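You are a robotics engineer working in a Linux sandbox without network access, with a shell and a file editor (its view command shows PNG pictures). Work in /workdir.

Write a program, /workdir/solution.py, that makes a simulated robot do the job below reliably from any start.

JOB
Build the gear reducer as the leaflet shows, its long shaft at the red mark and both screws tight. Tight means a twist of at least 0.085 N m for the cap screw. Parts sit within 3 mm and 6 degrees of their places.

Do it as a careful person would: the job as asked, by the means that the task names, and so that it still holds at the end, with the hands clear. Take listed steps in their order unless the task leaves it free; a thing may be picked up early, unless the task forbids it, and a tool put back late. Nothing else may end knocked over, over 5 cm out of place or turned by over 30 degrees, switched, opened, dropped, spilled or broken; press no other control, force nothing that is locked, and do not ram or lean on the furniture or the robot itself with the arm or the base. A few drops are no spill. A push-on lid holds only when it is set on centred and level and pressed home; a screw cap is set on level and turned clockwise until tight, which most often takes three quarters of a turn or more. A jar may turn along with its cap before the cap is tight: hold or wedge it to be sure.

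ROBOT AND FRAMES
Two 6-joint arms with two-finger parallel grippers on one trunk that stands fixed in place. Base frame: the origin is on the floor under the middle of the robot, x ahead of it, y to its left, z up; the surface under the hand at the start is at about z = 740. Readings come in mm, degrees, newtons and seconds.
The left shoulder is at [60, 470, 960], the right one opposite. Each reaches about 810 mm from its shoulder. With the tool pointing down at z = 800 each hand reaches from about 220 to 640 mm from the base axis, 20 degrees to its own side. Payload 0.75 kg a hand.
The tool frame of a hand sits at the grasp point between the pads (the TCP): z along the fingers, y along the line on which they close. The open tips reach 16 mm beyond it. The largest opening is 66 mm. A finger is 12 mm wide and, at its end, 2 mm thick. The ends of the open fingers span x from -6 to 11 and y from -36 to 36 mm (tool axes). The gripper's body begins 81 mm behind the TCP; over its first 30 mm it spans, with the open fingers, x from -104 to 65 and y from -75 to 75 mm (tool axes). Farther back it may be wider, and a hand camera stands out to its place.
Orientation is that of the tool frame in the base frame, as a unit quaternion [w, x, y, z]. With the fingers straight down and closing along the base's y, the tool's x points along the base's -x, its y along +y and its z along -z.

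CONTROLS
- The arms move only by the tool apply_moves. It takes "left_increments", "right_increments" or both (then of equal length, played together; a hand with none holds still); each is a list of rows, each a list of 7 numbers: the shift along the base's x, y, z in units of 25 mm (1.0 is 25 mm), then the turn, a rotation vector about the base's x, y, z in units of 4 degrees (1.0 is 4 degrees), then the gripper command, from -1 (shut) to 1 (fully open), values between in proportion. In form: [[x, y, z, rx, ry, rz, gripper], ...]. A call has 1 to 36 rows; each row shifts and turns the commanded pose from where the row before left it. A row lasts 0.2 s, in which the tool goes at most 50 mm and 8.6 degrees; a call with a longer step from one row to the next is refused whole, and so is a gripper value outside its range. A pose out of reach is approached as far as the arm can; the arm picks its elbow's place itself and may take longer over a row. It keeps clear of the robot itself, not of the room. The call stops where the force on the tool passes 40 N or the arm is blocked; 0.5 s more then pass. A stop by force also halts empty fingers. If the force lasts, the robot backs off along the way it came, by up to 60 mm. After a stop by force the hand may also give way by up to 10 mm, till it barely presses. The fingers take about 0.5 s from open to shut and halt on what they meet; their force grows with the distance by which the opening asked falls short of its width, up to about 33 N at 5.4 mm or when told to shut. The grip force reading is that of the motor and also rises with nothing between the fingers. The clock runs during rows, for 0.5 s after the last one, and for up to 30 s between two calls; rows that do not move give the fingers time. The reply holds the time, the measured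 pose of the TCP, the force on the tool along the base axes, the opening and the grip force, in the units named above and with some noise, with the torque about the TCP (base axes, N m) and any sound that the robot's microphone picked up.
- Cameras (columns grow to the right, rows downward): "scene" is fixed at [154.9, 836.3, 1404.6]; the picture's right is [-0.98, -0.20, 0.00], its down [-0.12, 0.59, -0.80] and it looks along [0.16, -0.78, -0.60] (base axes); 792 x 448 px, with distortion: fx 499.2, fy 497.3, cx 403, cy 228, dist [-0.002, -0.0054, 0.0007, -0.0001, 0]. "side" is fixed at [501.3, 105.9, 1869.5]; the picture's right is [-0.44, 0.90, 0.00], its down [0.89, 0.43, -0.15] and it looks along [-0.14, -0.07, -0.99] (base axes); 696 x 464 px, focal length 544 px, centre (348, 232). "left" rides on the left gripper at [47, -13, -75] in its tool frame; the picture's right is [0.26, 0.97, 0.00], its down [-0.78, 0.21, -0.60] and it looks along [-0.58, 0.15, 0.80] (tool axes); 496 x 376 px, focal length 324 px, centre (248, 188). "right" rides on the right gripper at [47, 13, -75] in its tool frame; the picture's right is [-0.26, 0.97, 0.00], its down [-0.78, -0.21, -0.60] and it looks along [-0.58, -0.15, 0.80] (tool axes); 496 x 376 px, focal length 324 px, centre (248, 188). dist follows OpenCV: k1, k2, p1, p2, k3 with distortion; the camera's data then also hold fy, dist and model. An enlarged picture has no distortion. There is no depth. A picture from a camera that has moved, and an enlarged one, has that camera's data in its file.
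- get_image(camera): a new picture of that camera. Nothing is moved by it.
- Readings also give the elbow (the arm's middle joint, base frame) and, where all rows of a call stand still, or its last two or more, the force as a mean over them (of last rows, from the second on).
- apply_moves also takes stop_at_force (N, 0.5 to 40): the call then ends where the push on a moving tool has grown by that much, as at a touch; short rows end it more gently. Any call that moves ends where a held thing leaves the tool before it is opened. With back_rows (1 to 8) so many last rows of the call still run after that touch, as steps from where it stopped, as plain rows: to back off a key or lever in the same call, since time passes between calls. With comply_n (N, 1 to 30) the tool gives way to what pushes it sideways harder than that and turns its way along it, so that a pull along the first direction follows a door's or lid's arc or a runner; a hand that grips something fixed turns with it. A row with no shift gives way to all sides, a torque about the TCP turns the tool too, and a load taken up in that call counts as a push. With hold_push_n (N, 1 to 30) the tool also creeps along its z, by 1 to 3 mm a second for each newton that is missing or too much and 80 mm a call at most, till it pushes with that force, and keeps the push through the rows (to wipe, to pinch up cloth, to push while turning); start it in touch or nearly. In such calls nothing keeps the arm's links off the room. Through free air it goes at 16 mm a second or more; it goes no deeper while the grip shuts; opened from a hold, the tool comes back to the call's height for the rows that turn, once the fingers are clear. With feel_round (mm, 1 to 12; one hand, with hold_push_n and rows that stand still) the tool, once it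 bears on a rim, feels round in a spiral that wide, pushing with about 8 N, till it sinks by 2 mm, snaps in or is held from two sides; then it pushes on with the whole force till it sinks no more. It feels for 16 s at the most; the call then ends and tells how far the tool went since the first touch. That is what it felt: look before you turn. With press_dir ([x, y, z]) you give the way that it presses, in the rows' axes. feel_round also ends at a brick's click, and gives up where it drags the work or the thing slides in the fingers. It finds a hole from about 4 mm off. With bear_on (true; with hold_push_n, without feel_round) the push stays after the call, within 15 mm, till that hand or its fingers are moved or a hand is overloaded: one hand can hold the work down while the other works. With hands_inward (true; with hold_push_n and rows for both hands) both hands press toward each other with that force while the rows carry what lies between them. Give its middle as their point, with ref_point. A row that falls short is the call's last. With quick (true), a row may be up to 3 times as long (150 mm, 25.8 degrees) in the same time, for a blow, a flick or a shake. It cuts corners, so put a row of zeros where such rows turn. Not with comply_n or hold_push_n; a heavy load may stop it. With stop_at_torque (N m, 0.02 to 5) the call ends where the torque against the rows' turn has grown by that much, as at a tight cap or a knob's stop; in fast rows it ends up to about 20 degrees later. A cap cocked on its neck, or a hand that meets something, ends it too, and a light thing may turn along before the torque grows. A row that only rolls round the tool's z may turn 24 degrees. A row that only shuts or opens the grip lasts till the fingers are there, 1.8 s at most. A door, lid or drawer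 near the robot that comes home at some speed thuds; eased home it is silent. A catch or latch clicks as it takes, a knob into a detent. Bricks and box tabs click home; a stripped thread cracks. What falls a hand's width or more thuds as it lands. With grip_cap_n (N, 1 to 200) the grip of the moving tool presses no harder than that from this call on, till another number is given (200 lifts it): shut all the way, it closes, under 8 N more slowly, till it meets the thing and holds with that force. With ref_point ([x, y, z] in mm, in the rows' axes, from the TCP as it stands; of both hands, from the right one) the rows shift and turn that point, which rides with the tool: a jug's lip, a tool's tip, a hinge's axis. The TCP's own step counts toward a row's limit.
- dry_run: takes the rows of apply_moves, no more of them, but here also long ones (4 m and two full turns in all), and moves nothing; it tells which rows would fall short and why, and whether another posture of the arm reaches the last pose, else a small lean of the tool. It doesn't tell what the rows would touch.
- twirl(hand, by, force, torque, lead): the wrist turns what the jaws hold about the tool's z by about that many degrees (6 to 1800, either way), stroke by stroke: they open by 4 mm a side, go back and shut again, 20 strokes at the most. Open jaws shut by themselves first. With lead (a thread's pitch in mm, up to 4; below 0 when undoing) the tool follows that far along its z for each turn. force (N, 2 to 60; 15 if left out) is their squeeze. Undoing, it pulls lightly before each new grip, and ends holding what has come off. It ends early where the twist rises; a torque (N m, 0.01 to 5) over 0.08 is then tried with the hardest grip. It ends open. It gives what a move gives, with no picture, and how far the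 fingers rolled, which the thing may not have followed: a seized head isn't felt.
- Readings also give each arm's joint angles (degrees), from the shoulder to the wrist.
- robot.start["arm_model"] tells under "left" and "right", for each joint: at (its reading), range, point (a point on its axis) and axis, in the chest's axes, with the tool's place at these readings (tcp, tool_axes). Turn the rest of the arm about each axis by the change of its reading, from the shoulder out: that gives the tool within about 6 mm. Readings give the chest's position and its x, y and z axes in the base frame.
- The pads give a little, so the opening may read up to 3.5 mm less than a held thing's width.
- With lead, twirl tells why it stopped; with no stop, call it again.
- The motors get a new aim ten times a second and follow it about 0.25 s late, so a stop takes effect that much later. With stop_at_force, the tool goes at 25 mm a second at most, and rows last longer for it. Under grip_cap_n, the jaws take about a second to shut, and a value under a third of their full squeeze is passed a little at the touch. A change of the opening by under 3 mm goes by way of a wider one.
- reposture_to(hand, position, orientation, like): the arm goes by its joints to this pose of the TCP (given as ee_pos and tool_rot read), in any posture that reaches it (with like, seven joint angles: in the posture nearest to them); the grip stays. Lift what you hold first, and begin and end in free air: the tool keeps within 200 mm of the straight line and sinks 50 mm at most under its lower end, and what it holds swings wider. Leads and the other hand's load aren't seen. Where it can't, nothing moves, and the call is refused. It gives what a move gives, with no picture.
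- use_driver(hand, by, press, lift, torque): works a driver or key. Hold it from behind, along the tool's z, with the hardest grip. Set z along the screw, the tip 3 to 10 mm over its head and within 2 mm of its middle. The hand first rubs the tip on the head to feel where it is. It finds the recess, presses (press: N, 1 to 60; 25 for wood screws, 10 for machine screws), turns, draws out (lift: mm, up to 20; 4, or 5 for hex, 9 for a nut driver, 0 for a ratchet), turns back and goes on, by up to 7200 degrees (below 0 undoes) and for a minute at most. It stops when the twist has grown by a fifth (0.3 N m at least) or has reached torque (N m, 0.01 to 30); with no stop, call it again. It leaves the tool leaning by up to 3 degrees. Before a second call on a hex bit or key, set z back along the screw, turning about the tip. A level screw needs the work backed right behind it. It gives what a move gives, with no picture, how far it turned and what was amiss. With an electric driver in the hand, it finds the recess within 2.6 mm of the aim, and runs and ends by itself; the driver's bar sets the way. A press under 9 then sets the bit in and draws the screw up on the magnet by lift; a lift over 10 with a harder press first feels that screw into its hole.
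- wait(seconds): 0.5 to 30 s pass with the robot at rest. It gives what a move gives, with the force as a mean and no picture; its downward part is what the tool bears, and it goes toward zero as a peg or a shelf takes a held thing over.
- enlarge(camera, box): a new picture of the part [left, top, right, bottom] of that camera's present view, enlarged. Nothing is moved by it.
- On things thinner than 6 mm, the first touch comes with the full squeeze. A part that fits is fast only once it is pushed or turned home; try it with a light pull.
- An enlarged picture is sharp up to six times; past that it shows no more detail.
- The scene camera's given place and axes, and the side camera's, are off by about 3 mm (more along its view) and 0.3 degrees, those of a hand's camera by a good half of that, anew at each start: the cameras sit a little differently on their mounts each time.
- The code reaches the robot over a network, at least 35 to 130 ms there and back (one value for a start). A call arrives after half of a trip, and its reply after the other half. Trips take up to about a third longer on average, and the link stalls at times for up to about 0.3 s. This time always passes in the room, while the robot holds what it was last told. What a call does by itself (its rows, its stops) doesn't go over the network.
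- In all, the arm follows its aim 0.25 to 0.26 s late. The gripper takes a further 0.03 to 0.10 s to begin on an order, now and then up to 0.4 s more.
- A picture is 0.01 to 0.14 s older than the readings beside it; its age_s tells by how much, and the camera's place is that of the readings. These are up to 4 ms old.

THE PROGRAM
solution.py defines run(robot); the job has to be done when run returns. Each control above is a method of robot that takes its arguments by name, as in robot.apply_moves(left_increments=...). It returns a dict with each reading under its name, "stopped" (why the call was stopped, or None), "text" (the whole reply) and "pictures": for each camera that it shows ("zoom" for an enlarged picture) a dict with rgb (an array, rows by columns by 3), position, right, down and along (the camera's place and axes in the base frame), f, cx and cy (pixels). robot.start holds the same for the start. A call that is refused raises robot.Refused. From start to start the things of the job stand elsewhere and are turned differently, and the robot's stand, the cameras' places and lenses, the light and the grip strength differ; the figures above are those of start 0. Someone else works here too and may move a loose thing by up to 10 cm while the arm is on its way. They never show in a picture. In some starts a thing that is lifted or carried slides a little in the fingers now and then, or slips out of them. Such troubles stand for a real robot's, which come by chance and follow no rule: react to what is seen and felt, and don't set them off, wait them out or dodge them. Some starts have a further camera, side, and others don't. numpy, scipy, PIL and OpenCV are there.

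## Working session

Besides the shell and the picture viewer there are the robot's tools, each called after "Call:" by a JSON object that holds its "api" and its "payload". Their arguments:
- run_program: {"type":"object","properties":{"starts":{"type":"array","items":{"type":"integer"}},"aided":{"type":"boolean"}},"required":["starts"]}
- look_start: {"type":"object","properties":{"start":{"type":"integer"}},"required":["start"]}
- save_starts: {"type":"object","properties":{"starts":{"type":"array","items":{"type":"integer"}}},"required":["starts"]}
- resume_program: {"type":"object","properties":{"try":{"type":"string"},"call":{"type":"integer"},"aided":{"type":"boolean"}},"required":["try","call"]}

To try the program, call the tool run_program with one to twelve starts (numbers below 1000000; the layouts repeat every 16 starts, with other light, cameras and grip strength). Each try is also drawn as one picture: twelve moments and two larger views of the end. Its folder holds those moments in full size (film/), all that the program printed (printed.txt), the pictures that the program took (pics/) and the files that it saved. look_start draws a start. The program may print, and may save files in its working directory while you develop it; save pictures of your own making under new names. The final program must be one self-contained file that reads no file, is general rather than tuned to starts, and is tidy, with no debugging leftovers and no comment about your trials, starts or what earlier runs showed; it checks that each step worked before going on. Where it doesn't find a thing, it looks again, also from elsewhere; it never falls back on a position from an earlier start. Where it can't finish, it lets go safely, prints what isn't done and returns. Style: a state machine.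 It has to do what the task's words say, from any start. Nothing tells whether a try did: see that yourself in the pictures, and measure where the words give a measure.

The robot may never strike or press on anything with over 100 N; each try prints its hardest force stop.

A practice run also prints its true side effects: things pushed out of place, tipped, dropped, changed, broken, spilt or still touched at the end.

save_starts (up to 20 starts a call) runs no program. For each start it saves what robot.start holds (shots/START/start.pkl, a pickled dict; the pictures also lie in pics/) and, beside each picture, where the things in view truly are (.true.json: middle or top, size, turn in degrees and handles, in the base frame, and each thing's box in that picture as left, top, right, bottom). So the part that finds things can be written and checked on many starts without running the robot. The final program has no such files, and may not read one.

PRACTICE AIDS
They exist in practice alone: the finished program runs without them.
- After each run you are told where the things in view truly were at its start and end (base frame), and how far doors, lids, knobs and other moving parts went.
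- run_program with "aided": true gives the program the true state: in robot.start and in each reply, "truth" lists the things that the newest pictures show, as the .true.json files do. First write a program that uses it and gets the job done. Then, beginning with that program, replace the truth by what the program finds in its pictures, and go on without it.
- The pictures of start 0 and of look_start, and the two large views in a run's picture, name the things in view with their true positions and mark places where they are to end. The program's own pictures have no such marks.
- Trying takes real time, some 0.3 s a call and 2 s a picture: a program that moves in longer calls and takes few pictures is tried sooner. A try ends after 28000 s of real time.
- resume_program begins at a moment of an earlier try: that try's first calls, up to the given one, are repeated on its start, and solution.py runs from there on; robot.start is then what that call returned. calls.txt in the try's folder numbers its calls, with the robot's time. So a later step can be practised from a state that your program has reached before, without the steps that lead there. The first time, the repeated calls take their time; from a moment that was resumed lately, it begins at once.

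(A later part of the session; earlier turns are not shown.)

```bash
cd /workdir; cat src/55_finding.py
```

```text
# ---------------------------------------------------------------- finding things

STANDING = (1, 1, 90, 20, 20, 4)
LYING = (8, 8, 8, 10, 10, 10)
NOTICED = (BEARING, BLUE_HOUSING, GREEN_HOUSING, SMALL_GEAR, LARGE_GEAR, WHEEL)  # even where they aren't looked for


def is_upright(T):
    return tilt_of(T) < 45


def middle_of(thing):
    return carry(thing.pose, [[0, 0, thing.shape.height / 2]])[0]


def either_way(thing):
    """Its pose and, if it is lying, that pose rolled a little and with the ends swapped."""
    if is_upright(thing.pose):
        return thing.pose
    return about(middle_of(thing), spin(np.array([0, 0, 180, 180]))) @ thing.pose @ spin(np.array([0, 30, 0, 30]))


def oriented(view, shape, T):
    """Of the poses that look like T by the shape's own edges, the one whose bore is turned as in the picture."""
    if shape.bore:
        match = fit(view, shape.bore, T @ spin(shape.bore.turns(T)), (0.1, 0.1, 90, 1, 1, 0.1), 1, pivot=shape.height)
        turns = np.arange(-90, 90, shape.period)
        if match.quality > 0.6:
            return T @ spin(turns[np.abs(wrap(turns - yaw_of(inv(T) @ match.pose), shape.bore.period)).argmin()])
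    return T


def identify(bench, arm, view, point, options):
    """The thing that shows at the point, or None; an option is a shape, a pose in which it may rest and turns to try."""
    confirmed = []
    for shape, rest, turns in options:
        spot = carry(rest, [shape.spot])[0]
        level = bench.support(point + [0, 0, 12]) if rest is shape.lies else bench.table
        guesses = upright(view.on_level(view.pixels([point])[0], level + spot[2]), turns) @ pose(p=-spot) @ rest
        spread, pivot = (LYING, shape.spot[2]) if rest is shape.lies else (STANDING if bench.things else LOOSELY, 0.0)
        rough = fit(view, shape, guesses, spread, shape.span, pivot=pivot)
        if rough.quality > 0.4 and rough.share > 0.35:
            close = bench.look(arm, surroundings(Thing(shape, rough.pose), 12))
            match = fit(close, shape, either_way(Thing(shape, rough.pose)), spread, 6, pivot=pivot)
            match = fit(close, shape, match.pose, spread, pivot=pivot)
            say("  identify", shape.name, rough.quality, rough.share, match.quality, match.share, match.pose[:3, 3], yaw_of(match.pose), tilt_of(match.pose), show(shape.name, close, (shape, match.pose, ())))  #dev
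            if match.quality > (0.7 if rest is shape.lies else 0.6) and match.share > (0.7 if shape is BAR else 0.5):
                confirmed.append((match.count, Thing(shape, oriented(close, shape, match.pose))))
    return max(confirmed, key=lambda entry: entry[0])[1] if confirmed else None


def set_on_support(bench, thing, eye):
    """Moves a thing that was just seen along the line of sight, till it rests on what lies under it."""
    T = thing.pose
    if is_upright(T):
        level = bench.support(T[:3, 3], thing)
        if thing.shape is BAR and T[2, 3] > level + 6:
            level += STICKS.height
        thing.pose = upright(eye + (T[:3, 3] - eye) * (level - eye[2]) / (T[2, 3] - eye[2]), yaw_of(T))
    else:
        lowest = [min(carry(T, solid.corners), key=lambda corner: corner[2]) for solid in thing.shape.solids]
        gap, sight = min(point[2] - bench.support(point, thing) for point in lowest), middle_of(thing) - eye
        thing.pose = pose(p=-gap * sight / sight[2]) @ T


def register(bench, thing, wanted):
    """Enters a thing that was found: as a new one if one is missing, else as a known one that has been moved."""
    def distance(other):
        return norm(middle_of(other) - middle_of(thing))

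    twin = min(bench.all_of(thing.shape), key=distance, default=None)
    if twin and distance(twin) < (15 if thing.shape in wanted else 125):
        twin.pose = thing.pose
    elif thing.shape is BASE:
        bench.reducer.pose = thing.pose
        bench.things.append(bench.reducer)
    elif thing.shape in wanted:
        bench.things.append(thing)
        if not len(bench.area):
            bench.things += [Thing(shape, thing.pose @ T) for shape, T in COMES_WITH.get(thing.shape, [])]


def notice(bench, arm, missing):
    """Takes a picture and enters what it shows and isn't known yet; missing tells which shapes are looked for."""
    view = bench.look(arm)
    view.screens += arm.held().bodies() if arm.load else []
    show("search", view)  #dev
    seated = [Thing(thing.shape, bench.reducer.pose @ thing.pose) for thing in bench.reducer.shape.things]

    def is_new(point, things):
        reached = point[0] > 100 and min(norm(point[:2] - other.shoulder[:2]) for other in bench.arms) < 800
        known = [body for thing in things for body in thing.bodies()]
        return reached and unhidden(point[None], view.T[:3, 3], view.screens + known, 1.0)[0]

    def enter(point, options):
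        thing = identify(bench, arm, view, point, options)
        if thing:
            set_on_support(bench, thing, view.T[:3, 3])
            register(bench, thing, missing())

    for area, paint, pixel in sorted(view.patches(bench.table + 12), key=lambda patch: -patch[0]):
        point = view.on_level(pixel, bench.table)
        shapes = [shape for shape in dict.fromkeys([*missing(), *(NOTICED if bench.things else ())])
                  if shape.paint == paint and shape.patch[0] < area < shape.patch[1]]
        if shapes and is_new(point, [thing for thing in bench.things + seated
                                     if thing is not bench.reducer and paint in (thing.shape.paint, "odd")]):
            enter(point, [(shape, shape.stands, shape.turns(shape.stands)) for shape in shapes])
    for stand in list(bench.things):
        for shape, T in COMES_WITH.get(stand.shape, []):
            thing = Thing(shape, stand.pose @ T)
            vacant = all(norm(other.pose[:3, 3] - thing.pose[:3, 3]) > 15 for other in bench.all_of(shape))
            if shape in missing() and vacant and view.inside(view.pixels([middle_of(thing)]), 40)[0] and sight_loose(bench, arm, thing, 0.6):
                bench.things.append(thing)
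    for shape in missing():
        if shape.lies is not None:
            rods = (rod for rod in view.rods(bench.table + 10, shape.thickness, shape.height)
                    if is_new(view.on_level(view.pixels([rod[0]])[0], bench.table + 25), bench.things))
            for point, direction in islice(rods, 6):
                if shape in missing():
                    enter(point, [(shape, shape.lies, direction + np.array([-5, 0, 5, 175, 180, 185]))])


def search(bench, missing, near=None, looks=24):
    """Looks over the table from one place after another, first near the point, till nothing is missing."""
    cells = np.column_stack(grid(np.arange(190, 740, 30), np.arange(-630, 631, 30), [bench.table + 10]))
    interest = np.ones(len(cells)) if near is None else 0.003 + np.exp(-norm(cells[:, :2] - near[:2], axis=1) / 70)
    options = []
    for arm in bench.arms:
        bearing, reach, pitch, turn = grid(np.arange(-72, 13, 12), (290, 390, 480), (-20, 0), (-30, 0, 30))
        bearing = bearing * np.sign(arm.shoulder[1])
        points = np.c_[arm.shoulder[:2] + reach[:, None] * unit(bearing), np.full(len(reach), bench.table + 250)]
        tools = hand_pose(points, bearing + turn, pitch)
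        for tool in tools[arm.ease(tools) > 3]:
            view = bench.view_from(arm, tool)
            seen = view.inside(view.pixels(cells), 35) & (norm(cells - view.T[:3, 3], axis=1) < 480)
            seen[seen] = unhidden(cells[seen], view.T[:3, 3], finger_bodies(tool, MAX_OPENING), 7)
            options.append((arm, tool, seen))

    def gain(option):
        other, goal, covered = option
        return interest[covered].sum() / (1 + norm(goal[:3, 3] - other.tool()[:3, 3]) / 600 + 0.6 * (other is not arm))

    for _ in range(looks):
        if not missing():
            return
        arm, tool, seen = options.pop(int(np.argmax([gain(option) for option in options])))
        arm.grip = MAX_OPENING
        bench.make_way_for(arm)
        bench.travel(arm, tool)
        notice(bench, arm, missing)
        interest[seen] *= 0.15


def sight_loose(bench, arm, thing, quality=0.48):
    """Measures the pose of a loose thing near where it is taken to be; tells whether it is there."""
    shape, old = thing.shape, thing.pose
    view, others = bench.look(arm, surroundings(thing, 14)), bench.bodies(thing)
    turns = shape.turns(old)
    turned = about(middle_of(thing), spin(turns[(np.abs(turns) < 9.1) | (np.ptp(turns) < 60)]))
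    guesses, pivot = turned[:, None] @ either_way(thing), 0.0 if is_upright(old) else shape.pinch
    match = Match(old)
    for spread in ((1, 1, 90, 20, 20, 0.7), (3, 3, 90, 20, 20, 4)) if is_upright(old) else (LYING,):
        if match.quality < 0.7:
            other = fit(view, shape, fit(view, shape, guesses, spread, 14, others, pivot).pose, spread, 0, others, pivot)
            match = other if other.quality > match.quality + 0.1 else match
    T = match.pose
    level = min((old[2, 3], bench.support(T[:3, 3], thing)), key=lambda z: abs(z - T[2, 3]))
    if match.quality > 0.45 and abs(level - T[2, 3]) < 5 and tilt_of(T) < 6:
        eye = view.T[:3, 3]
        T = upright(eye + (T[:3, 3] - eye) * (level - eye[2]) / (T[2, 3] - eye[2]), yaw_of(T))
        match = fit(view, shape, T, (0.3, 0.3, 90, 20, 20, 1), 0, others, shape.pinch)
        T = upright([*carry(match.pose, [[0, 0, shape.pinch]])[0, :2], level], yaw_of(oriented(view, shape, match.pose)))
    say("  inspect", shape.name, match.quality, match.count, to_twist(inv(old) @ match.pose), yaw_of(T), show(shape.name, view, (shape, match.pose, others)), truth_near(bench, thing))  #dev
    if match.quality < quality or match.count < 14:
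        return False
    thing.pose = T
    if not is_upright(T):
        set_on_support(bench, thing, view.T[:3, 3])
        thing.pose = thing.pose if norm(thing.pose[:3, 3] - T[:3, 3]) < 4 else T
    return True


def inspect(bench, arm, thing):
    """Measures a loose thing under the hand, if need be from elsewhere; takes it off the list if it isn't there."""
    if not any(sight_loose(bench, arm, thing) for _ in chain([None], other_views(bench, arm, middle_of(thing), 1))):
        bench.things.remove(thing)
        raise Lost(thing.shape, thing.pose[:3, 3], "isn't where it was")


def sight_load(bench, arm):
    """Measures how the load sits in the fingers, where it may have slid or swivelled; tells whether that worked."""
    shape = arm.load
    slides = shift(z=-np.arange(0, shape.height - shape.pinch + 1, 5.0))
    view = bench.look(arm, np.vstack([surroundings(Thing(shape, arm.held().pose @ T), 6) for T in slides[[0, -1]]]))
    others, spread = bench.bodies(), (3, 3, 3, 2, 2, 2)

    def best(poses):
        rough = fit(view, shape, view.tool @ poses, spread, 3, others, shape.pinch)
        return fit(view, shape, rough.pose, spread, 0, others, shape.pinch)

    match = best(arm.in_hand)
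    if match.quality < 0.7:
        swivels = about(PINCH, pose(rot(1, np.arange(-24, 25, 8.0))))
        other = best(swivels[:, None] @ arm.in_hand @ slides)
        match = other if other.quality > match.quality + 0.12 and other.count > match.count else match
    say("  held", match.quality, match.count, to_twist(inv(view.tool @ arm.in_hand @ shift(z=shape.pinch)) @ match.pose @ shift(z=shape.pinch)), arm.opening(), show("held", view, (shape, match.pose, others)))  #dev
    if match.quality > 0.5 and match.count > 15:
        arm.in_hand = inv(view.tool) @ match.pose
        return True
    return False


def sight_base(bench, arm, point, wide=False):
    """Measures the reducer's pose in a picture of the part round the point; tells whether enough of it showed."""
    reducer, old = bench.reducer, bench.reducer.pose
    view = bench.look(arm, None if wide else point + box_points(-70, 70, -70, 70, -30, 0, 140))
    others = (Thing(arm.load, view.tool @ arm.in_hand).bodies() if arm.load else []) + bench.bodies(reducer)
    guess, spread = shift(z=bench.table - old[2, 3]) @ old, (0.3, 0.3, 1.5 if wide else 0.6, 4, 4, 1.2)
    match = fit(view, reducer.shape, guess, spread, 5, others)
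    for span, turns in ((25, np.arange(-8, 9, 2)), (110, np.arange(-30, 31, 3))):
        if wide and match.quality < 0.6:
            rough = fit(view, reducer.shape, guess @ spin(turns), (0.3, 0.3, 9, 90, 90, 1), span, others)
            other = fit(view, reducer.shape, rough.pose, spread, 5, others)
            match = other if other.count > max(match.count, 60) else match
    say("  base", match.quality, match.count, to_twist(inv(old) @ match.pose), show("base", view, (reducer.shape, match.pose, others)))  #dev
    if match.quality > 0.5 and match.count > (18 if match.quality > 0.7 else 45):
        here, turned = carry(inv(old), [point]), spin(yaw_of(match.pose))
        reducer.pose = pose(p=(carry(match.pose, here) - carry(turned, here))[0]) @ turned
        reducer.pose[2, 3] = np.clip(reducer.pose[2, 3], bench.table - 2, bench.table + 2)
        return True
    return False


def other_views(bench, arm, point, count):
    """Takes the arm to one place after another from which its camera sees the point."""
    for distance, turn in ((260, -35), (260, 35), (340, 0), (220, 0))[:count]:
        tools = bench.viewpoints(arm, point, (distance, distance + 40), (0, 15, 30), turn + np.array([-15, 0, 15]))
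        if len(tools):
            bench.travel(arm, tools[arm.ease(tools).argmax()])
            yield


def find_reducer(bench, arm):
    """Looks for the reducer from other places, with the other hand where this one is full; gives the arm that saw it."""
    middle = bench.reducer.pose[:3, 3] + [0, 0, 40]
    for looker in sorted(bench.arms, key=lambda other: (other.load is not None, other is not arm)):
        bench.make_way_for(looker)
        if not looker.load:
            looker.grip = MAX_OPENING
        if any(sight_base(bench, looker, middle, wide=True) for _ in other_views(bench, looker, middle, 4)):
            return looker
    raise Setback("the base isn't where it was")


def sight_seated(bench, arm, step, thing):
    """Measures the pose of a thing that was let go in its place; gives its turn and shift from there, or None."""
    reducer, shape = bench.reducer, thing.shape
    place = step.place @ spin(yaw_of(inv(reducer.pose @ step.place) @ thing.pose))
    expected = Thing(shape, reducer.pose @ place)
    view, others = bench.look(arm, surroundings(expected, 40)), bench.bodies()
    frame = fit(view, reducer.shape, reducer.pose, (0.3, 0.3, 1, 3, 3, 1), 3, expected.bodies() + bench.bodies(reducer))
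    P = (frame.pose if frame.quality > 0.5 and frame.count > 30 else reducer.pose) @ place
    turned = P @ spin(shape.turns(P) if shape.period < 180 else np.zeros(1))

    def best(heights, spread):
        rough = fit(view, shape, turned[:, None] @ shift(z=heights), spread, 2, others, shape.pinch)
        return fit(view, shape, rough.pose, spread, 0, others, shape.pinch)

    match = seated = best([0.0], (1, 1, 5, 1.5, 1.5, 1))
    free = best(np.arange(0, step.entry + 3, 4.0), (4, 4, 5, 2, 2, 4))
    if free.quality > seated.quality + 0.1 and free.count > seated.count:
        match = free
    miss = to_twist(inv(P) @ match.pose)
    say("  seated", frame.quality, frame.count, "|", seated.quality, seated.count, to_twist(inv(P) @ seated.pose), "|", free.quality, free.count, to_twist(inv(P) @ free.pose), show("check", view, (shape, match.pose, others), (reducer.shape, frame.pose, expected.bodies())), truth_near(bench, thing))  #dev
    if match.quality < 0.5 or match.count < 14:
        return None
    thing.pose = expected.pose @ inv(P) @ match.pose
    return miss


def check_seated(bench, arm, step, thing, felt):
    """Whether a thing that was let go sits in its place; felt tells that the hand had brought it all the way down.

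    Where the first picture leaves a doubt, more are taken."""
    place = bench.reducer.pose @ step.place
    views, doubts = other_views(bench, arm, place[:3, 3] + [0, 0, thing.shape.height], 3), 0
    slop, aside = (max(step.slop, 0.6 * step.hold), 7) if felt and step.hold > 5 else (step.slop, 3.5)
    for _ in chain([None], views):
        miss = sight_seated(bench, arm, step, thing)
        if miss is None:
            continue
        if abs(miss[5]) < slop and norm(miss[3:5]) < aside and norm(miss[:2]) < aside:
            return True
        doubts += 1
        if doubts > 1:
            break
    return False


def sight_part(bench, arm, thing, point):
    """Measures anew, near the point, a thing in the reducer, which may have turned, leant over or, being a screw, sunk."""
    reducer, shape = bench.reducer, thing.shape
    guess = Thing(shape, reducer.pose @ thing.pose)
    points = surroundings(guess, 8)
    points[:, 2] = np.maximum(points[:, 2], points[:, 2].max() - 30)
    view = bench.look(arm, point + box_points(-35, 35, -35, 35, 0, 1, 70) if shape is BAR else points)
    others = [(reducer.pose @ T, solid) for other in [Thing(BASE, np.eye(4))] + reducer.shape.things
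              if other is not thing for T, solid in other.bodies()] + (arm.held().bodies() if arm.load else [])
    heights = np.array([-2.0, 0.0, 2.0]) if shape is SCREW else np.zeros(1)
    guesses = guess.pose @ spin(shape.turns(guess.pose) if shape.period < 180 else np.zeros(1))[:, None] @ shift(z=heights)
    spread = (0.1, 0.1, 1, 4, 4, 0.5) if shape is BAR else (0.5, 0.5, 5, 2, 2, 0.5 + heights[-1])
    match = fit(view, shape, guesses, spread, 3, others, shape.height)
    match = fit(view, shape, match.pose, spread, 0, others, shape.height)
    T = inv(reducer.pose) @ match.pose
    say("   part", shape.name, match.quality, match.count, carry(T, [[0, 0, shape.height]])[0], yaw_of(T), "was", thing.pose[:2, 3], yaw_of(thing.pose), show("part", view, (shape, match.pose, others)))  #dev
    quality, count = (0.7, 25) if isinstance(shape, Shaft) else (0.55, 14)
    if match.quality > quality and match.count > count:
        level = max(T[2, 3], SCREW_SEAT - 1) if shape is SCREW else thing.pose[2, 3]
        reducer.pose = reducer.pose @ shift(*reducer.shape.seat(thing, T, level))
```

```bash
cd /workdir; cat src/60_plan.py
```

```text
# ---------------------------------------------------------------- the leaflet's steps, and how to hold things for them

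class Step:
    """A shape's place on the base, and the catches at which it may hang on its way down.

    A catch is a level, the method of Fitting that gets past it, and the size of that method's steps."""

    def __init__(self, shape, along, level, catches, play=2.5, pushes=3, slop=2.8, yaw=0.0):
        self.shape, self.along, self.place = shape, along, upright([along, 0, level], yaw)
        self.catches = [(height - level, cure, size) for height, cure, size in catches]
        self.entry = self.catches[0][0]
        self.hold = min(height for height, cure, _ in self.catches if cure != "mesh")  # past this, it is safe to let go
        self.play = play      # it is let go at most this far above its place,
        self.pushes = pushes  # or after so many pushes that get it no farther,
        self.slop = slop      # and must then be seen at most this far above or below

    def __str__(self):
        return "seating a %s, %+.0f mm along the base" % (self.shape.name, self.along)

    def mouths(self, assembly, height):
        """What it has to go into or over at that height above its place."""
        return [assembly.mouth(along, self.place[2, 3] + height) for along in (Base.seats if self.shape is BAR else [self.along])]

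    def mates(self, assembly):
        """The seated things that it has to fit."""
        return [thing for _, thing in self.mouths(assembly, self.entry) + [(None, assembly.partner(self))] if thing]

    def pose(self, reducer):
        """The pose in which it is to be seated; a gear's bore has to match its shaft."""
        return reducer.pose @ self.place @ spin(yaw_of(self.mates(reducer.shape)[0].pose) if self.shape.bore else 0.0)

    def offset(self, reducer, height):
        """How far the mouths at that height lie off its place."""
        middle = np.mean([point for point, _ in self.mouths(reducer.shape, height)], 0)
        return reducer.pose[:2, :2] @ (middle[:2] - self.place[:2, 3])


class Tightening:
    def __init__(self, along):
        self.shape, self.along = SCREW, along
        self.turned = 0.0  # degrees so far
        self.stops = 0     # strokes that have ended at the twist of a tight screw

    def __str__(self):
        return "tightening the screw %+.0f mm along the base" % self.along


def leaflet():
    first, middle, last = Base.seats
    housings = list(zip((BLUE_HOUSING, GREEN_HOUSING, BLUE_HOUSING), Base.seats))
    foot, lower, upper, posts, top = 24.0, 43.0, 65.0, Base.height, Base.height + BAR.height
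    long, short, flats = (foot + LONG_SHAFT.height, "seek", 2), (foot + SHORT_SHAFT.height, "seek", 2), (foot + 64.5, "swing", 8)
    teeth, lip = Gear.disc + 0.5, (long[0] - BAR.height, "seek", 2)
    return ([Step(shape, x, Base.plate, [(18.8, "corner", 6)], play=2.2, slop=1.7, yaw=90) for shape, x in housings]
            + [Step(BEARING, x, 28.4, [(Base.plate + shape.height, "seek", 0.8)], play=3, pushes=1, slop=2.2) for shape, x in housings]
            + [Step(shape, x, foot, [(40, "seek", 1.5)], slop=5)
               for shape, x in zip((LONG_SHAFT, SHORT_SHAFT, STEPPED_SHAFT), Base.seats)]
            + [Step(SMALL_GEAR, first, lower, [long, short, flats]),
               Step(LARGE_GEAR, middle, lower, [short, flats, (lower + teeth, "mesh", 2)]),
               Step(SMALL_GEAR, middle, upper, [short, flats]),
               Step(LARGE_GEAR, last, upper, [short, flats, (upper + teeth, "mesh", 2)]),
               Step(BAR, 0, posts, [long, lip, short], slop=3.5)]
            + [Step(SCREW, x, SCREW_SEAT + THREAD, [(top, "seek", 1.2), (posts, "seek", 1.5)], play=3.5, pushes=1, slop=5)
               for x in Base.posts]
            + [Tightening(x) for x in Base.posts]
            + [Step(WHEEL, first, 108, [(long[0] - 2, "swing", 35)], pushes=4)])


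SCREW_SEAT = Base.height + BAR.height - SCREW.shank  # the level of a tight screw's tip
THREAD = 6.5  # how far a screw stands out when it rests on the start of its thread
PITCHES, HEADINGS = np.arange(-35, 91, 5.0), np.arange(0, 360, 10.0)
GAP, RELEASE_GAP = 7.0, 4.0  # between each open finger and the thing
HOVER = 18.0  # how far over the first catch a held thing is lined up
HAND_OVER = 3.0  # what setting a thing down and taking it again adds to the strain of a plan


def hand_on(shape, T, heading, pitch):
    """The tool on a thing at T; the heading counts from the thing's own turn."""
    point = carry(T, [[0, 0, shape.pinch]])[0]
    lean = np.clip(PLATFORM[0] + 55 - point[0], 0, 14) if shape is BAR else 0.0  # away from the robot's stand
    return pinching(point, rot(1, lean) @ T[:3, :3] @ hand_pose(0, heading, pitch)[..., :3, :3])


def squared(shape, in_hand):
    """A pose in the tool frame, after the closing fingers have set the thing square and in their middle."""
    point, axis = carry(in_hand, [[0, 0, shape.pinch]])[0], in_hand[:3, 2]
    return shift(y=-point[1]) @ about(point, from_twist(np.r_[np.degrees(np.cross(axis, axis * [1, 0, 1])), 0, 0, 0])) @ in_hand


def overhang(thing):
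    """How far a thing rises above the point at which it is gripped."""
    return surroundings(thing, 0)[:, 2].max() - carry(thing.pose, [[0, 0, thing.shape.pinch]])[0, 2]


def every_grip(shape, T):
    """The tool poses on a thing at T, by pitch (rows) and heading."""
    pitch, heading = np.meshgrid(PITCHES, HEADINGS, indexing="ij")
    return hand_on(shape, T, heading, pitch)


def strain(arm, tools, rise):
    """How awkward it is for the arm to be at the tool poses, and up to rise above them; infinite out of reach."""
    ease = np.minimum(arm.ease(tools), arm.ease(shift(z=rise) @ tools))
    turned = tools @ pose(DOWN)
    askew = wrap(yaw_of(turned) - arm.bearing(tools[..., :3, 3]))
    return np.where(ease > 0, (tilt_of(turned) / 25) ** 2 + (askew / 80) ** 2 + np.maximum(0, 2 - ease / 10) ** 2, np.inf)


def awkwardness(bench, arm, tools, rise, points, without=None):
    """The strain, and more where the points of the hand have little room or something has gone wrong before."""
    costs = strain(arm, tools, rise)
    for mishap in bench.mishaps:
        apart = to_twist((inv(mishap) @ tools).reshape(-1, 4, 4)) / [20, 20, 30, 25, 25, 25]
        costs += 3 * np.exp(-(apart ** 2).sum(1)).reshape(costs.shape)
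    usable = np.isfinite(costs)
    room = bench.clearance(tools[usable], points, 9, without)
    costs[usable] += np.where(room < 0.7, np.inf, (3 - room / 3) ** 2 / 2)
    return costs


def taking(bench, arm, thing, without=None):
    """The awkwardness of every grip on a thing; the fingers have to close along a level line, and on its flats."""
    shape, tools = thing.shape, every_grip(thing.shape, thing.pose)
    usable = np.abs(tools[..., 2, 1]) < (0.25 if shape is BAR else 0.15)
    usable &= (HEADINGS % shape.grips == 0) | (not is_upright(thing.pose))
    costs = np.full(usable.shape, np.inf)
    costs[usable] = awkwardness(bench, arm, tools[usable], 35, hand_points(shape.width + 2 * GAP), without)
    return costs


def putting(bench, arm, step, tools):
    """The awkwardness of tool poses at a step's place; their last axis goes once round it."""
    costs = awkwardness(bench, arm, tools, step.entry + HOVER, hand_points(step.shape.width + 2 * RELEASE_GAP, False))
    swing = int(max(size for _, _, size in step.catches) // 8)
    if isinstance(step.shape, Housing):  # it is tilted down on the side away from the arm
        costs += np.clip(6 - arm.ease(shift(*20 * unit(arm.bearing(step.pose(bench.reducer)[:3, 3]))) @ tools), 0, 16) / 2
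    return costs + sum(2.0 * np.isinf(np.roll(costs, k, -1)) for k in range(-swing, swing + 1))


def setting_down(bench, arm, shape, tools, without=None):
    return awkwardness(bench, arm, tools, 35, hand_points(shape.width + 2 * GAP), without)


def pair(shape, take, put):
    """The best way to take and to put at one pitch: its cost, the pitch's row and the two headings' columns."""
    total = np.where((HEADINGS[:, None] - HEADINGS) % shape.fits == 0, take[:, :, None] + put[:, None, :], np.inf)
    return (total.min(), *np.unravel_index(total.argmin(), total.shape))


def outside(spots, points):
    """How far, seen from above, the spots lie outside the hull of the points."""
    outline = ConvexHull(points[:, :2]).equations
    return (spots[..., :2] @ outline[:, :2].T + outline[:, 2]).max(-1)


def room_at(bench, shape, spots, without=None):
    return np.min([outside(spots, carry(T, solid.corners)) for T, solid in bench.bodies(without)], 0) - min(shape.radius, 45)


def free_spots(bench, shape, without=None):
    """Places on the table with room for the shape, and what the lack of more room costs at each."""
    spots = np.column_stack(grid(np.arange(200, 700, 25), np.arange(-600, 601, 25), [bench.table]))
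    spots = spots[outside(spots, bench.area) < -min(shape.radius, 45) / 3]
    room = room_at(bench, shape, spots, without)
    return spots[room > 12], (np.maximum(0, 70 - room[room > 12]) / 30) ** 2


def likely_spots(spots, costs, count):
    """The cheapest spots that lie some way from each other."""
    chosen = []
    for k in np.argsort(costs)[:np.isfinite(costs).sum()]:
        if len(chosen) < count and all(norm(spots[k] - other) > 60 for other in chosen):
            chosen.append(spots[k])
    return chosen


class Leg:
    """An arm takes a thing with a grip, to its place or, where there is a spot, to that spot on the table."""

    def __init__(self, cost, arm, thing, row, column, spot=None):
        self.cost, self.arm, self.thing, self.spot = cost, arm, thing, spot
        self.pitch, self.heading = PITCHES[row], HEADINGS[column]

    def tool(self):
        return hand_on(self.thing.shape, self.thing.pose, self.heading, self.pitch)


def legs_by_a_spot(bench, shape, thing, first, take, second, put):
    """Legs that bring the thing to where it can be taken again, by the second arm, and put in its place."""
    spots, costs = free_spots(bench, shape, thing)
    for arm, other_end in ((first, take), (second, put)):
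        tools = hand_pose(spots[:, None] + [0, 0, shape.pinch], arm.bearing(spots)[:, None], PITCHES)
        costs = costs + (strain(arm, tools, 35) + other_end.min(1)).min(1)
    for spot in likely_spots(spots, costs, 3):
        down, up = (setting_down(bench, arm, shape, every_grip(shape, pose(p=spot)), thing) for arm in (first, second))
        for k in np.flatnonzero(HEADINGS < shape.fits):
            cost, row, column, _ = pair(shape, take, np.roll(down, -k, 1))
            cost += pair(shape, np.roll(up, -k, 1), put)[0] + HAND_OVER * (2 if shape is SCREW else 1)
            yield Leg(cost, first, thing, row, column, upright(spot, HEADINGS[k]))


def laid(shape, spot):
    """The poses in which a rod may be laid on the spot."""
    return upright(spot, HEADINGS[::3]) @ shift(x=-shape.height / 2) @ shape.lies


def legs_to_turn(bench, thing, first, take, second, put):
    """Legs that lay a fallen rod down again, so that the second arm can take it from its upper end."""
    shape = thing.shape
    spots, costs = free_spots(bench, shape, thing)
    costs = costs + sum(strain(arm, hand_pose(spots, arm.bearing(spots), 0), 35) for arm in (first, second))
    put = np.where(PITCHES[:, None] < 50, np.minimum(put, 15), put)  # with such a grip it can be stood on the table
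    for spot in likely_spots(spots, costs, 4):
        for P in laid(shape, spot):
            down, up = (taking(bench, arm, Thing(shape, P), thing) for arm in (first, second))
            cost, row, column, _ = pair(shape, take, down)
            yield Leg(cost + pair(shape, up, put)[0] + HAND_OVER, first, thing, row, column, P)


def best_leg(bench, step):
    """The next leg toward doing the step, or None; a thing that lies loose on the base is taken first."""
    shape, footprint = step.shape, surroundings(bench.reducer, 0)
    things = [thing for thing in bench.all_of(shape) if outside(middle_of(thing), footprint) < 0] or bench.all_of(shape)
    puts = {arm: putting(bench, arm, step, every_grip(shape, step.pose(bench.reducer))) for arm in bench.arms}
    takes = {(arm, thing): taking(bench, arm, thing) for arm in bench.arms for thing in things}
    legs = []
    for (arm, thing), take in takes.items():
        cost, row, column, _ = pair(shape, take, puts[arm])
        legs.append(Leg(cost, arm, thing, row, column))
    first, thing = min(takes, key=lambda key: takes[key].min())
    second = min(puts, key=lambda arm: puts[arm].min())
    if shape is not BAR and takes[first, thing].min() + puts[second].min() + HAND_OVER < min(leg.cost for leg in legs):
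        legs += legs_by_a_spot(bench, shape, thing, first, takes[first, thing], second, puts[second])
    if not is_upright(thing.pose) and np.isinf(min(leg.cost for leg in legs)):
        for arm in bench.arms:
            legs += legs_to_turn(bench, thing, first, takes[first, thing], arm, puts[arm] + HAND_OVER * (arm is not second))
    return min((leg for leg in legs if np.isfinite(leg.cost)), key=lambda leg: leg.cost, default=None)


def aim_at_place(bench, arm, step):
    """The turn about the vertical with which the arm had best seat its load, or None if it can't."""
    costs = putting(bench, arm, step, step.pose(bench.reducer) @ spin(HEADINGS) @ inv(arm.in_hand))
    costs[HEADINGS % step.shape.fits > 0] = np.inf
    return HEADINGS[costs.argmin()] if np.isfinite(costs.min()) else None


def aim_at_table(bench, arm, spot=None):
    """The pose in which the arm had best set its load down, on the spot if it can; or None."""
    shape = arm.load
    spots, costs = free_spots(bench, shape)
    costs = costs + strain(arm, upright(spots[:, None], HEADINGS[::3]) @ inv(arm.in_hand), 35).min(1)
    choices = [upright(point, HEADINGS) for point in likely_spots(spots, costs, 4)]
    if shape.lies is not None:
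        near = likely_spots(spots, norm(spots - arm.tool()[:3, 3], axis=1), 4)
        choices += [(laid(shape, point)[:, None] @ spin(HEADINGS)).reshape(-1, 4, 4) for point in near]
    if spot is not None:
        choices.insert(0, spot @ spin(HEADINGS[HEADINGS % shape.fits == 0]))
    for poses in choices:
        poses = poses[np.abs((poses @ inv(arm.in_hand))[:, 2, 1]) < 0.3]
        costs = awkwardness(bench, arm, poses @ inv(arm.in_hand), 35, hand_points(shape.width + 2 * RELEASE_GAP, False))
        if np.isfinite(costs).any():
            return poses[costs.argmin()]
    return None


def vantage(bench, arm, tool, point, mates=()):
    """A pose near the tool's, with the load above all of the reducer, from which the mates and much round the point show."""
    reducer = bench.reducer
    ahead = np.r_[unit(yaw_of(tool @ pose(DOWN))), 0]
    lowest = carry(tool, bench.moving_points(arm))[:, 2].min()
    back, side, up = grid((0, 40, 80, 130, 190), (-100, -45, 0, 45, 100), max(bench.table + 135 - lowest, 0) + np.array([0, 30]))
    tools = pose(p=np.outer(-back, ahead) + np.outer(side, np.cross([0, 0, 1], ahead)) + np.outer(up, [0, 0, 1])) @ tool
    points = carry(reducer.pose, own_edges(reducer.shape, carry(inv(reducer.pose), [(tools[0] @ arm.lens())[:3, 3]])[0])[:, :3])
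    weights = np.where(norm(points[:, :2] - point[:2], axis=1) < 80, 1.0, 0.4)
    tops = [carry(reducer.pose @ thing.pose, [[0, 0, thing.shape.height - down] for down in (0, 15)]) for thing in mates]
    scores = 20 * np.minimum(arm.ease(tools) - 2, 0) - np.hypot(back, side) / 3 - up / 3
    scores += 5 * (bench.clearance(tools, bench.moving_points(arm), 12) - 12)
    for k, option in enumerate(tools):
        view = bench.view_from(arm, option)
        load = Thing(arm.load, option @ arm.in_hand).bodies() if arm.load else []
        seen, *shown = (view.inside(view.pixels(some)) & unhidden(some, view.T[:3, 3], view.screens + load, margin)
                        for some, margin in [(points, 1)] + [(top, 7) for top in tops])
        scores[k] += min(weights[seen].sum(), 140) + 25 * np.sum(shown)
    return tools[scores.argmax()]


Strokes = namedtuple("Strokes", "arm pitch first last")  # each goes from the first heading to the last


def stroke_plan(bench, head):
    """The strokes with which a screw's head is best turned; None if no arm reaches it."""
    options = []
    for arm in bench.arms:
        for pitch in np.arange(0, 56, 5.0):
            headings = arm.bearing(head) + np.arange(-140, 141, 5.0)
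            tools = hand_pose(head, headings, pitch)
            ease = np.minimum(arm.ease(tools), arm.ease(shift(z=12) @ tools))
            ease[ease > 0] *= bench.clearance(tools[ease > 0], hand_points(SCREW.width + 2 * RELEASE_GAP, False), 5) > 2
            for margin in (0, 4, 8):
                ends = np.flatnonzero(np.diff(np.r_[0, ease > margin, 0])).reshape(-1, 2)
                options += [(headings[b - 1] - headings[a] - 1.5 * pitch + 10 * margin,
                             Strokes(arm, pitch, headings[b - 1], headings[a])) for a, b in ends if b - a > 4]
    return max(options, key=lambda option: option[0])[1] if options else None
```

```bash
cd /workdir; cat src/70_fitting.py
```

```text
# ---------------------------------------------------------------- fitting a held thing into its place

DIPS = 12  # at one catch


class Fitting:
    """Takes what the arm holds down to its place, the pose P, past the catches of the step.

    Each of the ways past a catch (seek, corner, swing, mesh) tells whether it worked."""

    def __init__(self, bench, arm, step, P):
        self.bench, self.arm, self.step, self.P = bench, arm, step, P
        self.offset = np.zeros(2)  # of the mouth that it goes for
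        self.trim = np.zeros(2)    # what seeking has added to that
        self.landed = np.zeros(2)  # where, counted from the mouth, the last dip came down

    def miss(self):
        """How far the held thing is from its place."""
        return self.arm.held().pose[:3, 3] - self.P[:3, 3]

    def where(self): return np.r_[turn_of(self.arm.held().pose @ inv(self.P)), self.miss() - [*self.offset, 0]]  #dev
    def height(self):
        return self.miss()[2]

    def is_past(self, level):
        return self.height() < level - np.clip(0.3 * level, 2.1, 3.5)

    def goes_past(self, level):
        """Whether the thing has passed the catch; where that is in doubt, it is pushed a little farther."""
        if self.height() < level - 1 and not self.is_past(level):
            self.move(max(level - 8, -3), 2)
            say("     more", self.where(), self.arm.force())  #dev
        return self.is_past(level)

    def tool_at(self, height):
        return shift(*(self.offset + self.trim), height) @ self.P @ inv(self.arm.in_hand)

    def follow(self, tools, speed, turn):
        if self.arm.follow(self.arm.joints(tools), speed, turn, free=False):
            raise Jam("the %s was stopped on its way in" % self.step.shape.name)

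    def move(self, height, speed):
        self.follow(self.arm.straight(self.tool_at(height)), speed, 7)

    def dip(self, level, attempt=0):
        """Comes down on the catch from just above; tells whether the thing went past."""
        if self.height() > self.step.entry + HOVER / 2:
            self.arm.line(self.tool_at(level + 5), 7)
            self.arm.settle(self.tool_at(level + 2.5), 0.8)
        elif attempt or self.height() > level + 6:
            if attempt:
                self.move(level + 4.5, 4)
            if attempt % 3 == 2:
                sight_load(self.bench, self.arm)
            self.move(level + 3, 6)
        before = self.miss()
        was = self.where()  #dev
        self.move(level - 4.5 - min(attempt, 1), 2)
        self.landed = (0.65 * before + 0.35 * self.miss())[:2] - self.offset
        say("   dip", attempt, level, self.trim, was, self.where(), self.arm.force())  #dev
        return self.goes_past(level)

    def seek(self, level, capture):
        """Dips at one spot after another, each time where the mouth most likely is."""
        spots = capture * np.column_stack(grid(np.linspace(-3, 3, 25), np.linspace(-3, 3, 25)))
        chance, drifts = np.exp(-0.5 * (norm(spots, axis=1) / capture) ** 2), []
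        for attempt in range(DIPS):
            if self.dip(level, attempt):
                return True
            drifts.append(self.landed - self.trim)
            chance *= 1 - 0.8 * np.exp(-(norm(spots - self.landed, axis=1) / capture) ** 2)
            self.trim = np.clip(spots[chance.argmax()] - np.sum(drifts[-4:], 0) / (len(drifts[-4:]) + 0.5), -7, 7)
        return False

    def way_by_corner(self, corner, stages):
        """Tool poses by stage: how far the flange's corner goes outward, its height, and the tilt and the turn about it."""
        outward = self.P[:3, :2] @ np.sign(corner)
        axis, tip = np.cross([0, 0, 1], outward) / norm(outward), carry(self.P, [[*corner, 0]])[0]
        return np.array([pose(p=reach * outward + [0, 0, height]) @ about(tip, from_twist(np.r_[tilt * axis + [0, 0, turn], 0, 0, 0]))
                         for reach, height, tilt, turn in stages]) @ self.tool_at(0)

    def outer_corners(self):
        away = unit(self.arm.bearing(self.P[:3, 3]))
        return sorted(self.step.shape.corners, key=lambda corner: -away @ self.P[:2, :2] @ np.sign(corner))

    def corner(self, level, tilt):
        """Dips a corner of the flange into the pocket, pushes it against two walls and wriggles the rest in."""
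        arm, corners = self.arm, self.outer_corners()
        for k in (0, 0, 1, 0, 1, 2):
            above, down, against, *rest = self.way_by_corner(corners[k], [
                (-3.5, level + 4, tilt, 0), (-3.5, 0.5, tilt, 0), (4, 0, tilt, 0), (4, -1, 2, 2), (4, -1.5, 1, -2), (4, -2.5, 0, 0)])
            arm.line(above, 7, turn=3)
            arm.line(above, 7, turn=3)
            for tools in ([down], [against], rest):
                self.follow(np.array(tools), 2.5, 1.5)
                say("   corner", k, to_twist(inv(tools[-1] @ arm.in_hand) @ arm.held().pose), arm.force())  #dev
            sight_load(self.bench, arm)
            say("   cornered", self.where())  #dev
            if self.is_past(level) and tilt_of(arm.held().pose) < 2.5:
                self.move(-1, 3)
                return True
            self.move(level + 10, 4)
            sight_base(self.bench, arm, self.P[:3, 3])
            self.P = self.bench.reducer.pose @ self.step.place @ spin(180 * round(yaw_of(inv(self.bench.reducer.pose @ self.step.place) @ self.P) / 180))
        return False

    def room_to_turn(self, level):
        """How far the hand can swing round the thing, clockwise (negative) and the other way."""
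        ends = []
        for turns in np.outer([-1, 1], np.arange(0, 76, 5.0)):
            tools = about(self.P[:3, 3], spin(turns)) @ self.tool_at(level)
            room = self.bench.clearance(tools, hand_points(self.step.shape.width, False), 10)
            fine = (self.arm.ease(tools) > 0) & (room > min(3, room[0] - 0.5))
            ends.append(turns[max(np.argmin(np.r_[fine, False]) - 1, 0)])
        return ends

    def swing(self, level, angle):
        """Turns the thing to and fro while it bears lightly on the flats, farther each time, till it drops over them."""
        if self.dip(level):
            return True
        for attempt, wanted in enumerate(angle * np.array([1, -2, 4, -8, 8, -8, 8])):
            turn = np.clip(wanted, *self.room_to_turn(level))
            axis = self.P[:3, 3] + [*(self.offset + self.trim), 0]
            self.follow(about(axis, spin(np.linspace(0, turn, 9)[1:])) @ self.tool_at(level - 3.5), 10, 4)
            self.P = self.P @ spin(turn)
            say("   swung", turn, self.where(), self.arm.force())  #dev
            if self.goes_past(level):
                return True
            if attempt:
                self.trim = 1.5 * unit(137.0 * attempt) * (attempt > 1)
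                if self.dip(level, attempt):
                    return True
        return False

    def mesh(self, level, angle):
        """Turns the gear, with its shaft, till its teeth stand over the gaps of its partner's."""
        reducer, shape = self.bench.reducer, self.step.shape
        partner = reducer.shape.partner(self.step)
        gap = shape.period / 2 - yaw_of(partner.pose) * shape.period / partner.shape.period
        gap += np.degrees(((inv(reducer.pose) @ self.arm.held().pose)[1, 3] - partner.pose[1, 3]) / shape.radius)
        meshing = self.P @ spin(wrap(gap - yaw_of(inv(reducer.pose) @ self.P), shape.period))
        self.offset, self.trim = self.miss()[:2], 1.5 * reducer.pose[:2, 0]
        for attempt, turn in enumerate(angle * np.array([0, 1, -1, 2, -2, 0.5, -0.5, 1.5, -1.5, 0])):
            if self.height() < level + 2:
                self.move(level + 3, 4)
            self.P = meshing @ spin(turn)
            if self.dip(level, attempt):
                self.trim = np.zeros(2)
                return True
        return False

    def push_home(self):
        stalls = 0
        while self.height() > self.step.play and stalls < self.step.pushes:
            before = self.height()
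            self.move(max(before - 9, -2) - 1.5 * stalls, 4)
            say("   down", self.where(), self.arm.force())  #dev
            if self.height() > max(before - 1.5, self.step.play):
                stalls += 1
                sight_load(self.bench, self.arm)

    def run(self):
        for level, cure, size in self.step.catches:
            self.offset = self.step.offset(self.bench.reducer, level)
            if not self.is_past(level) and not getattr(self, cure)(level, size):
                return
        self.push_home()
```

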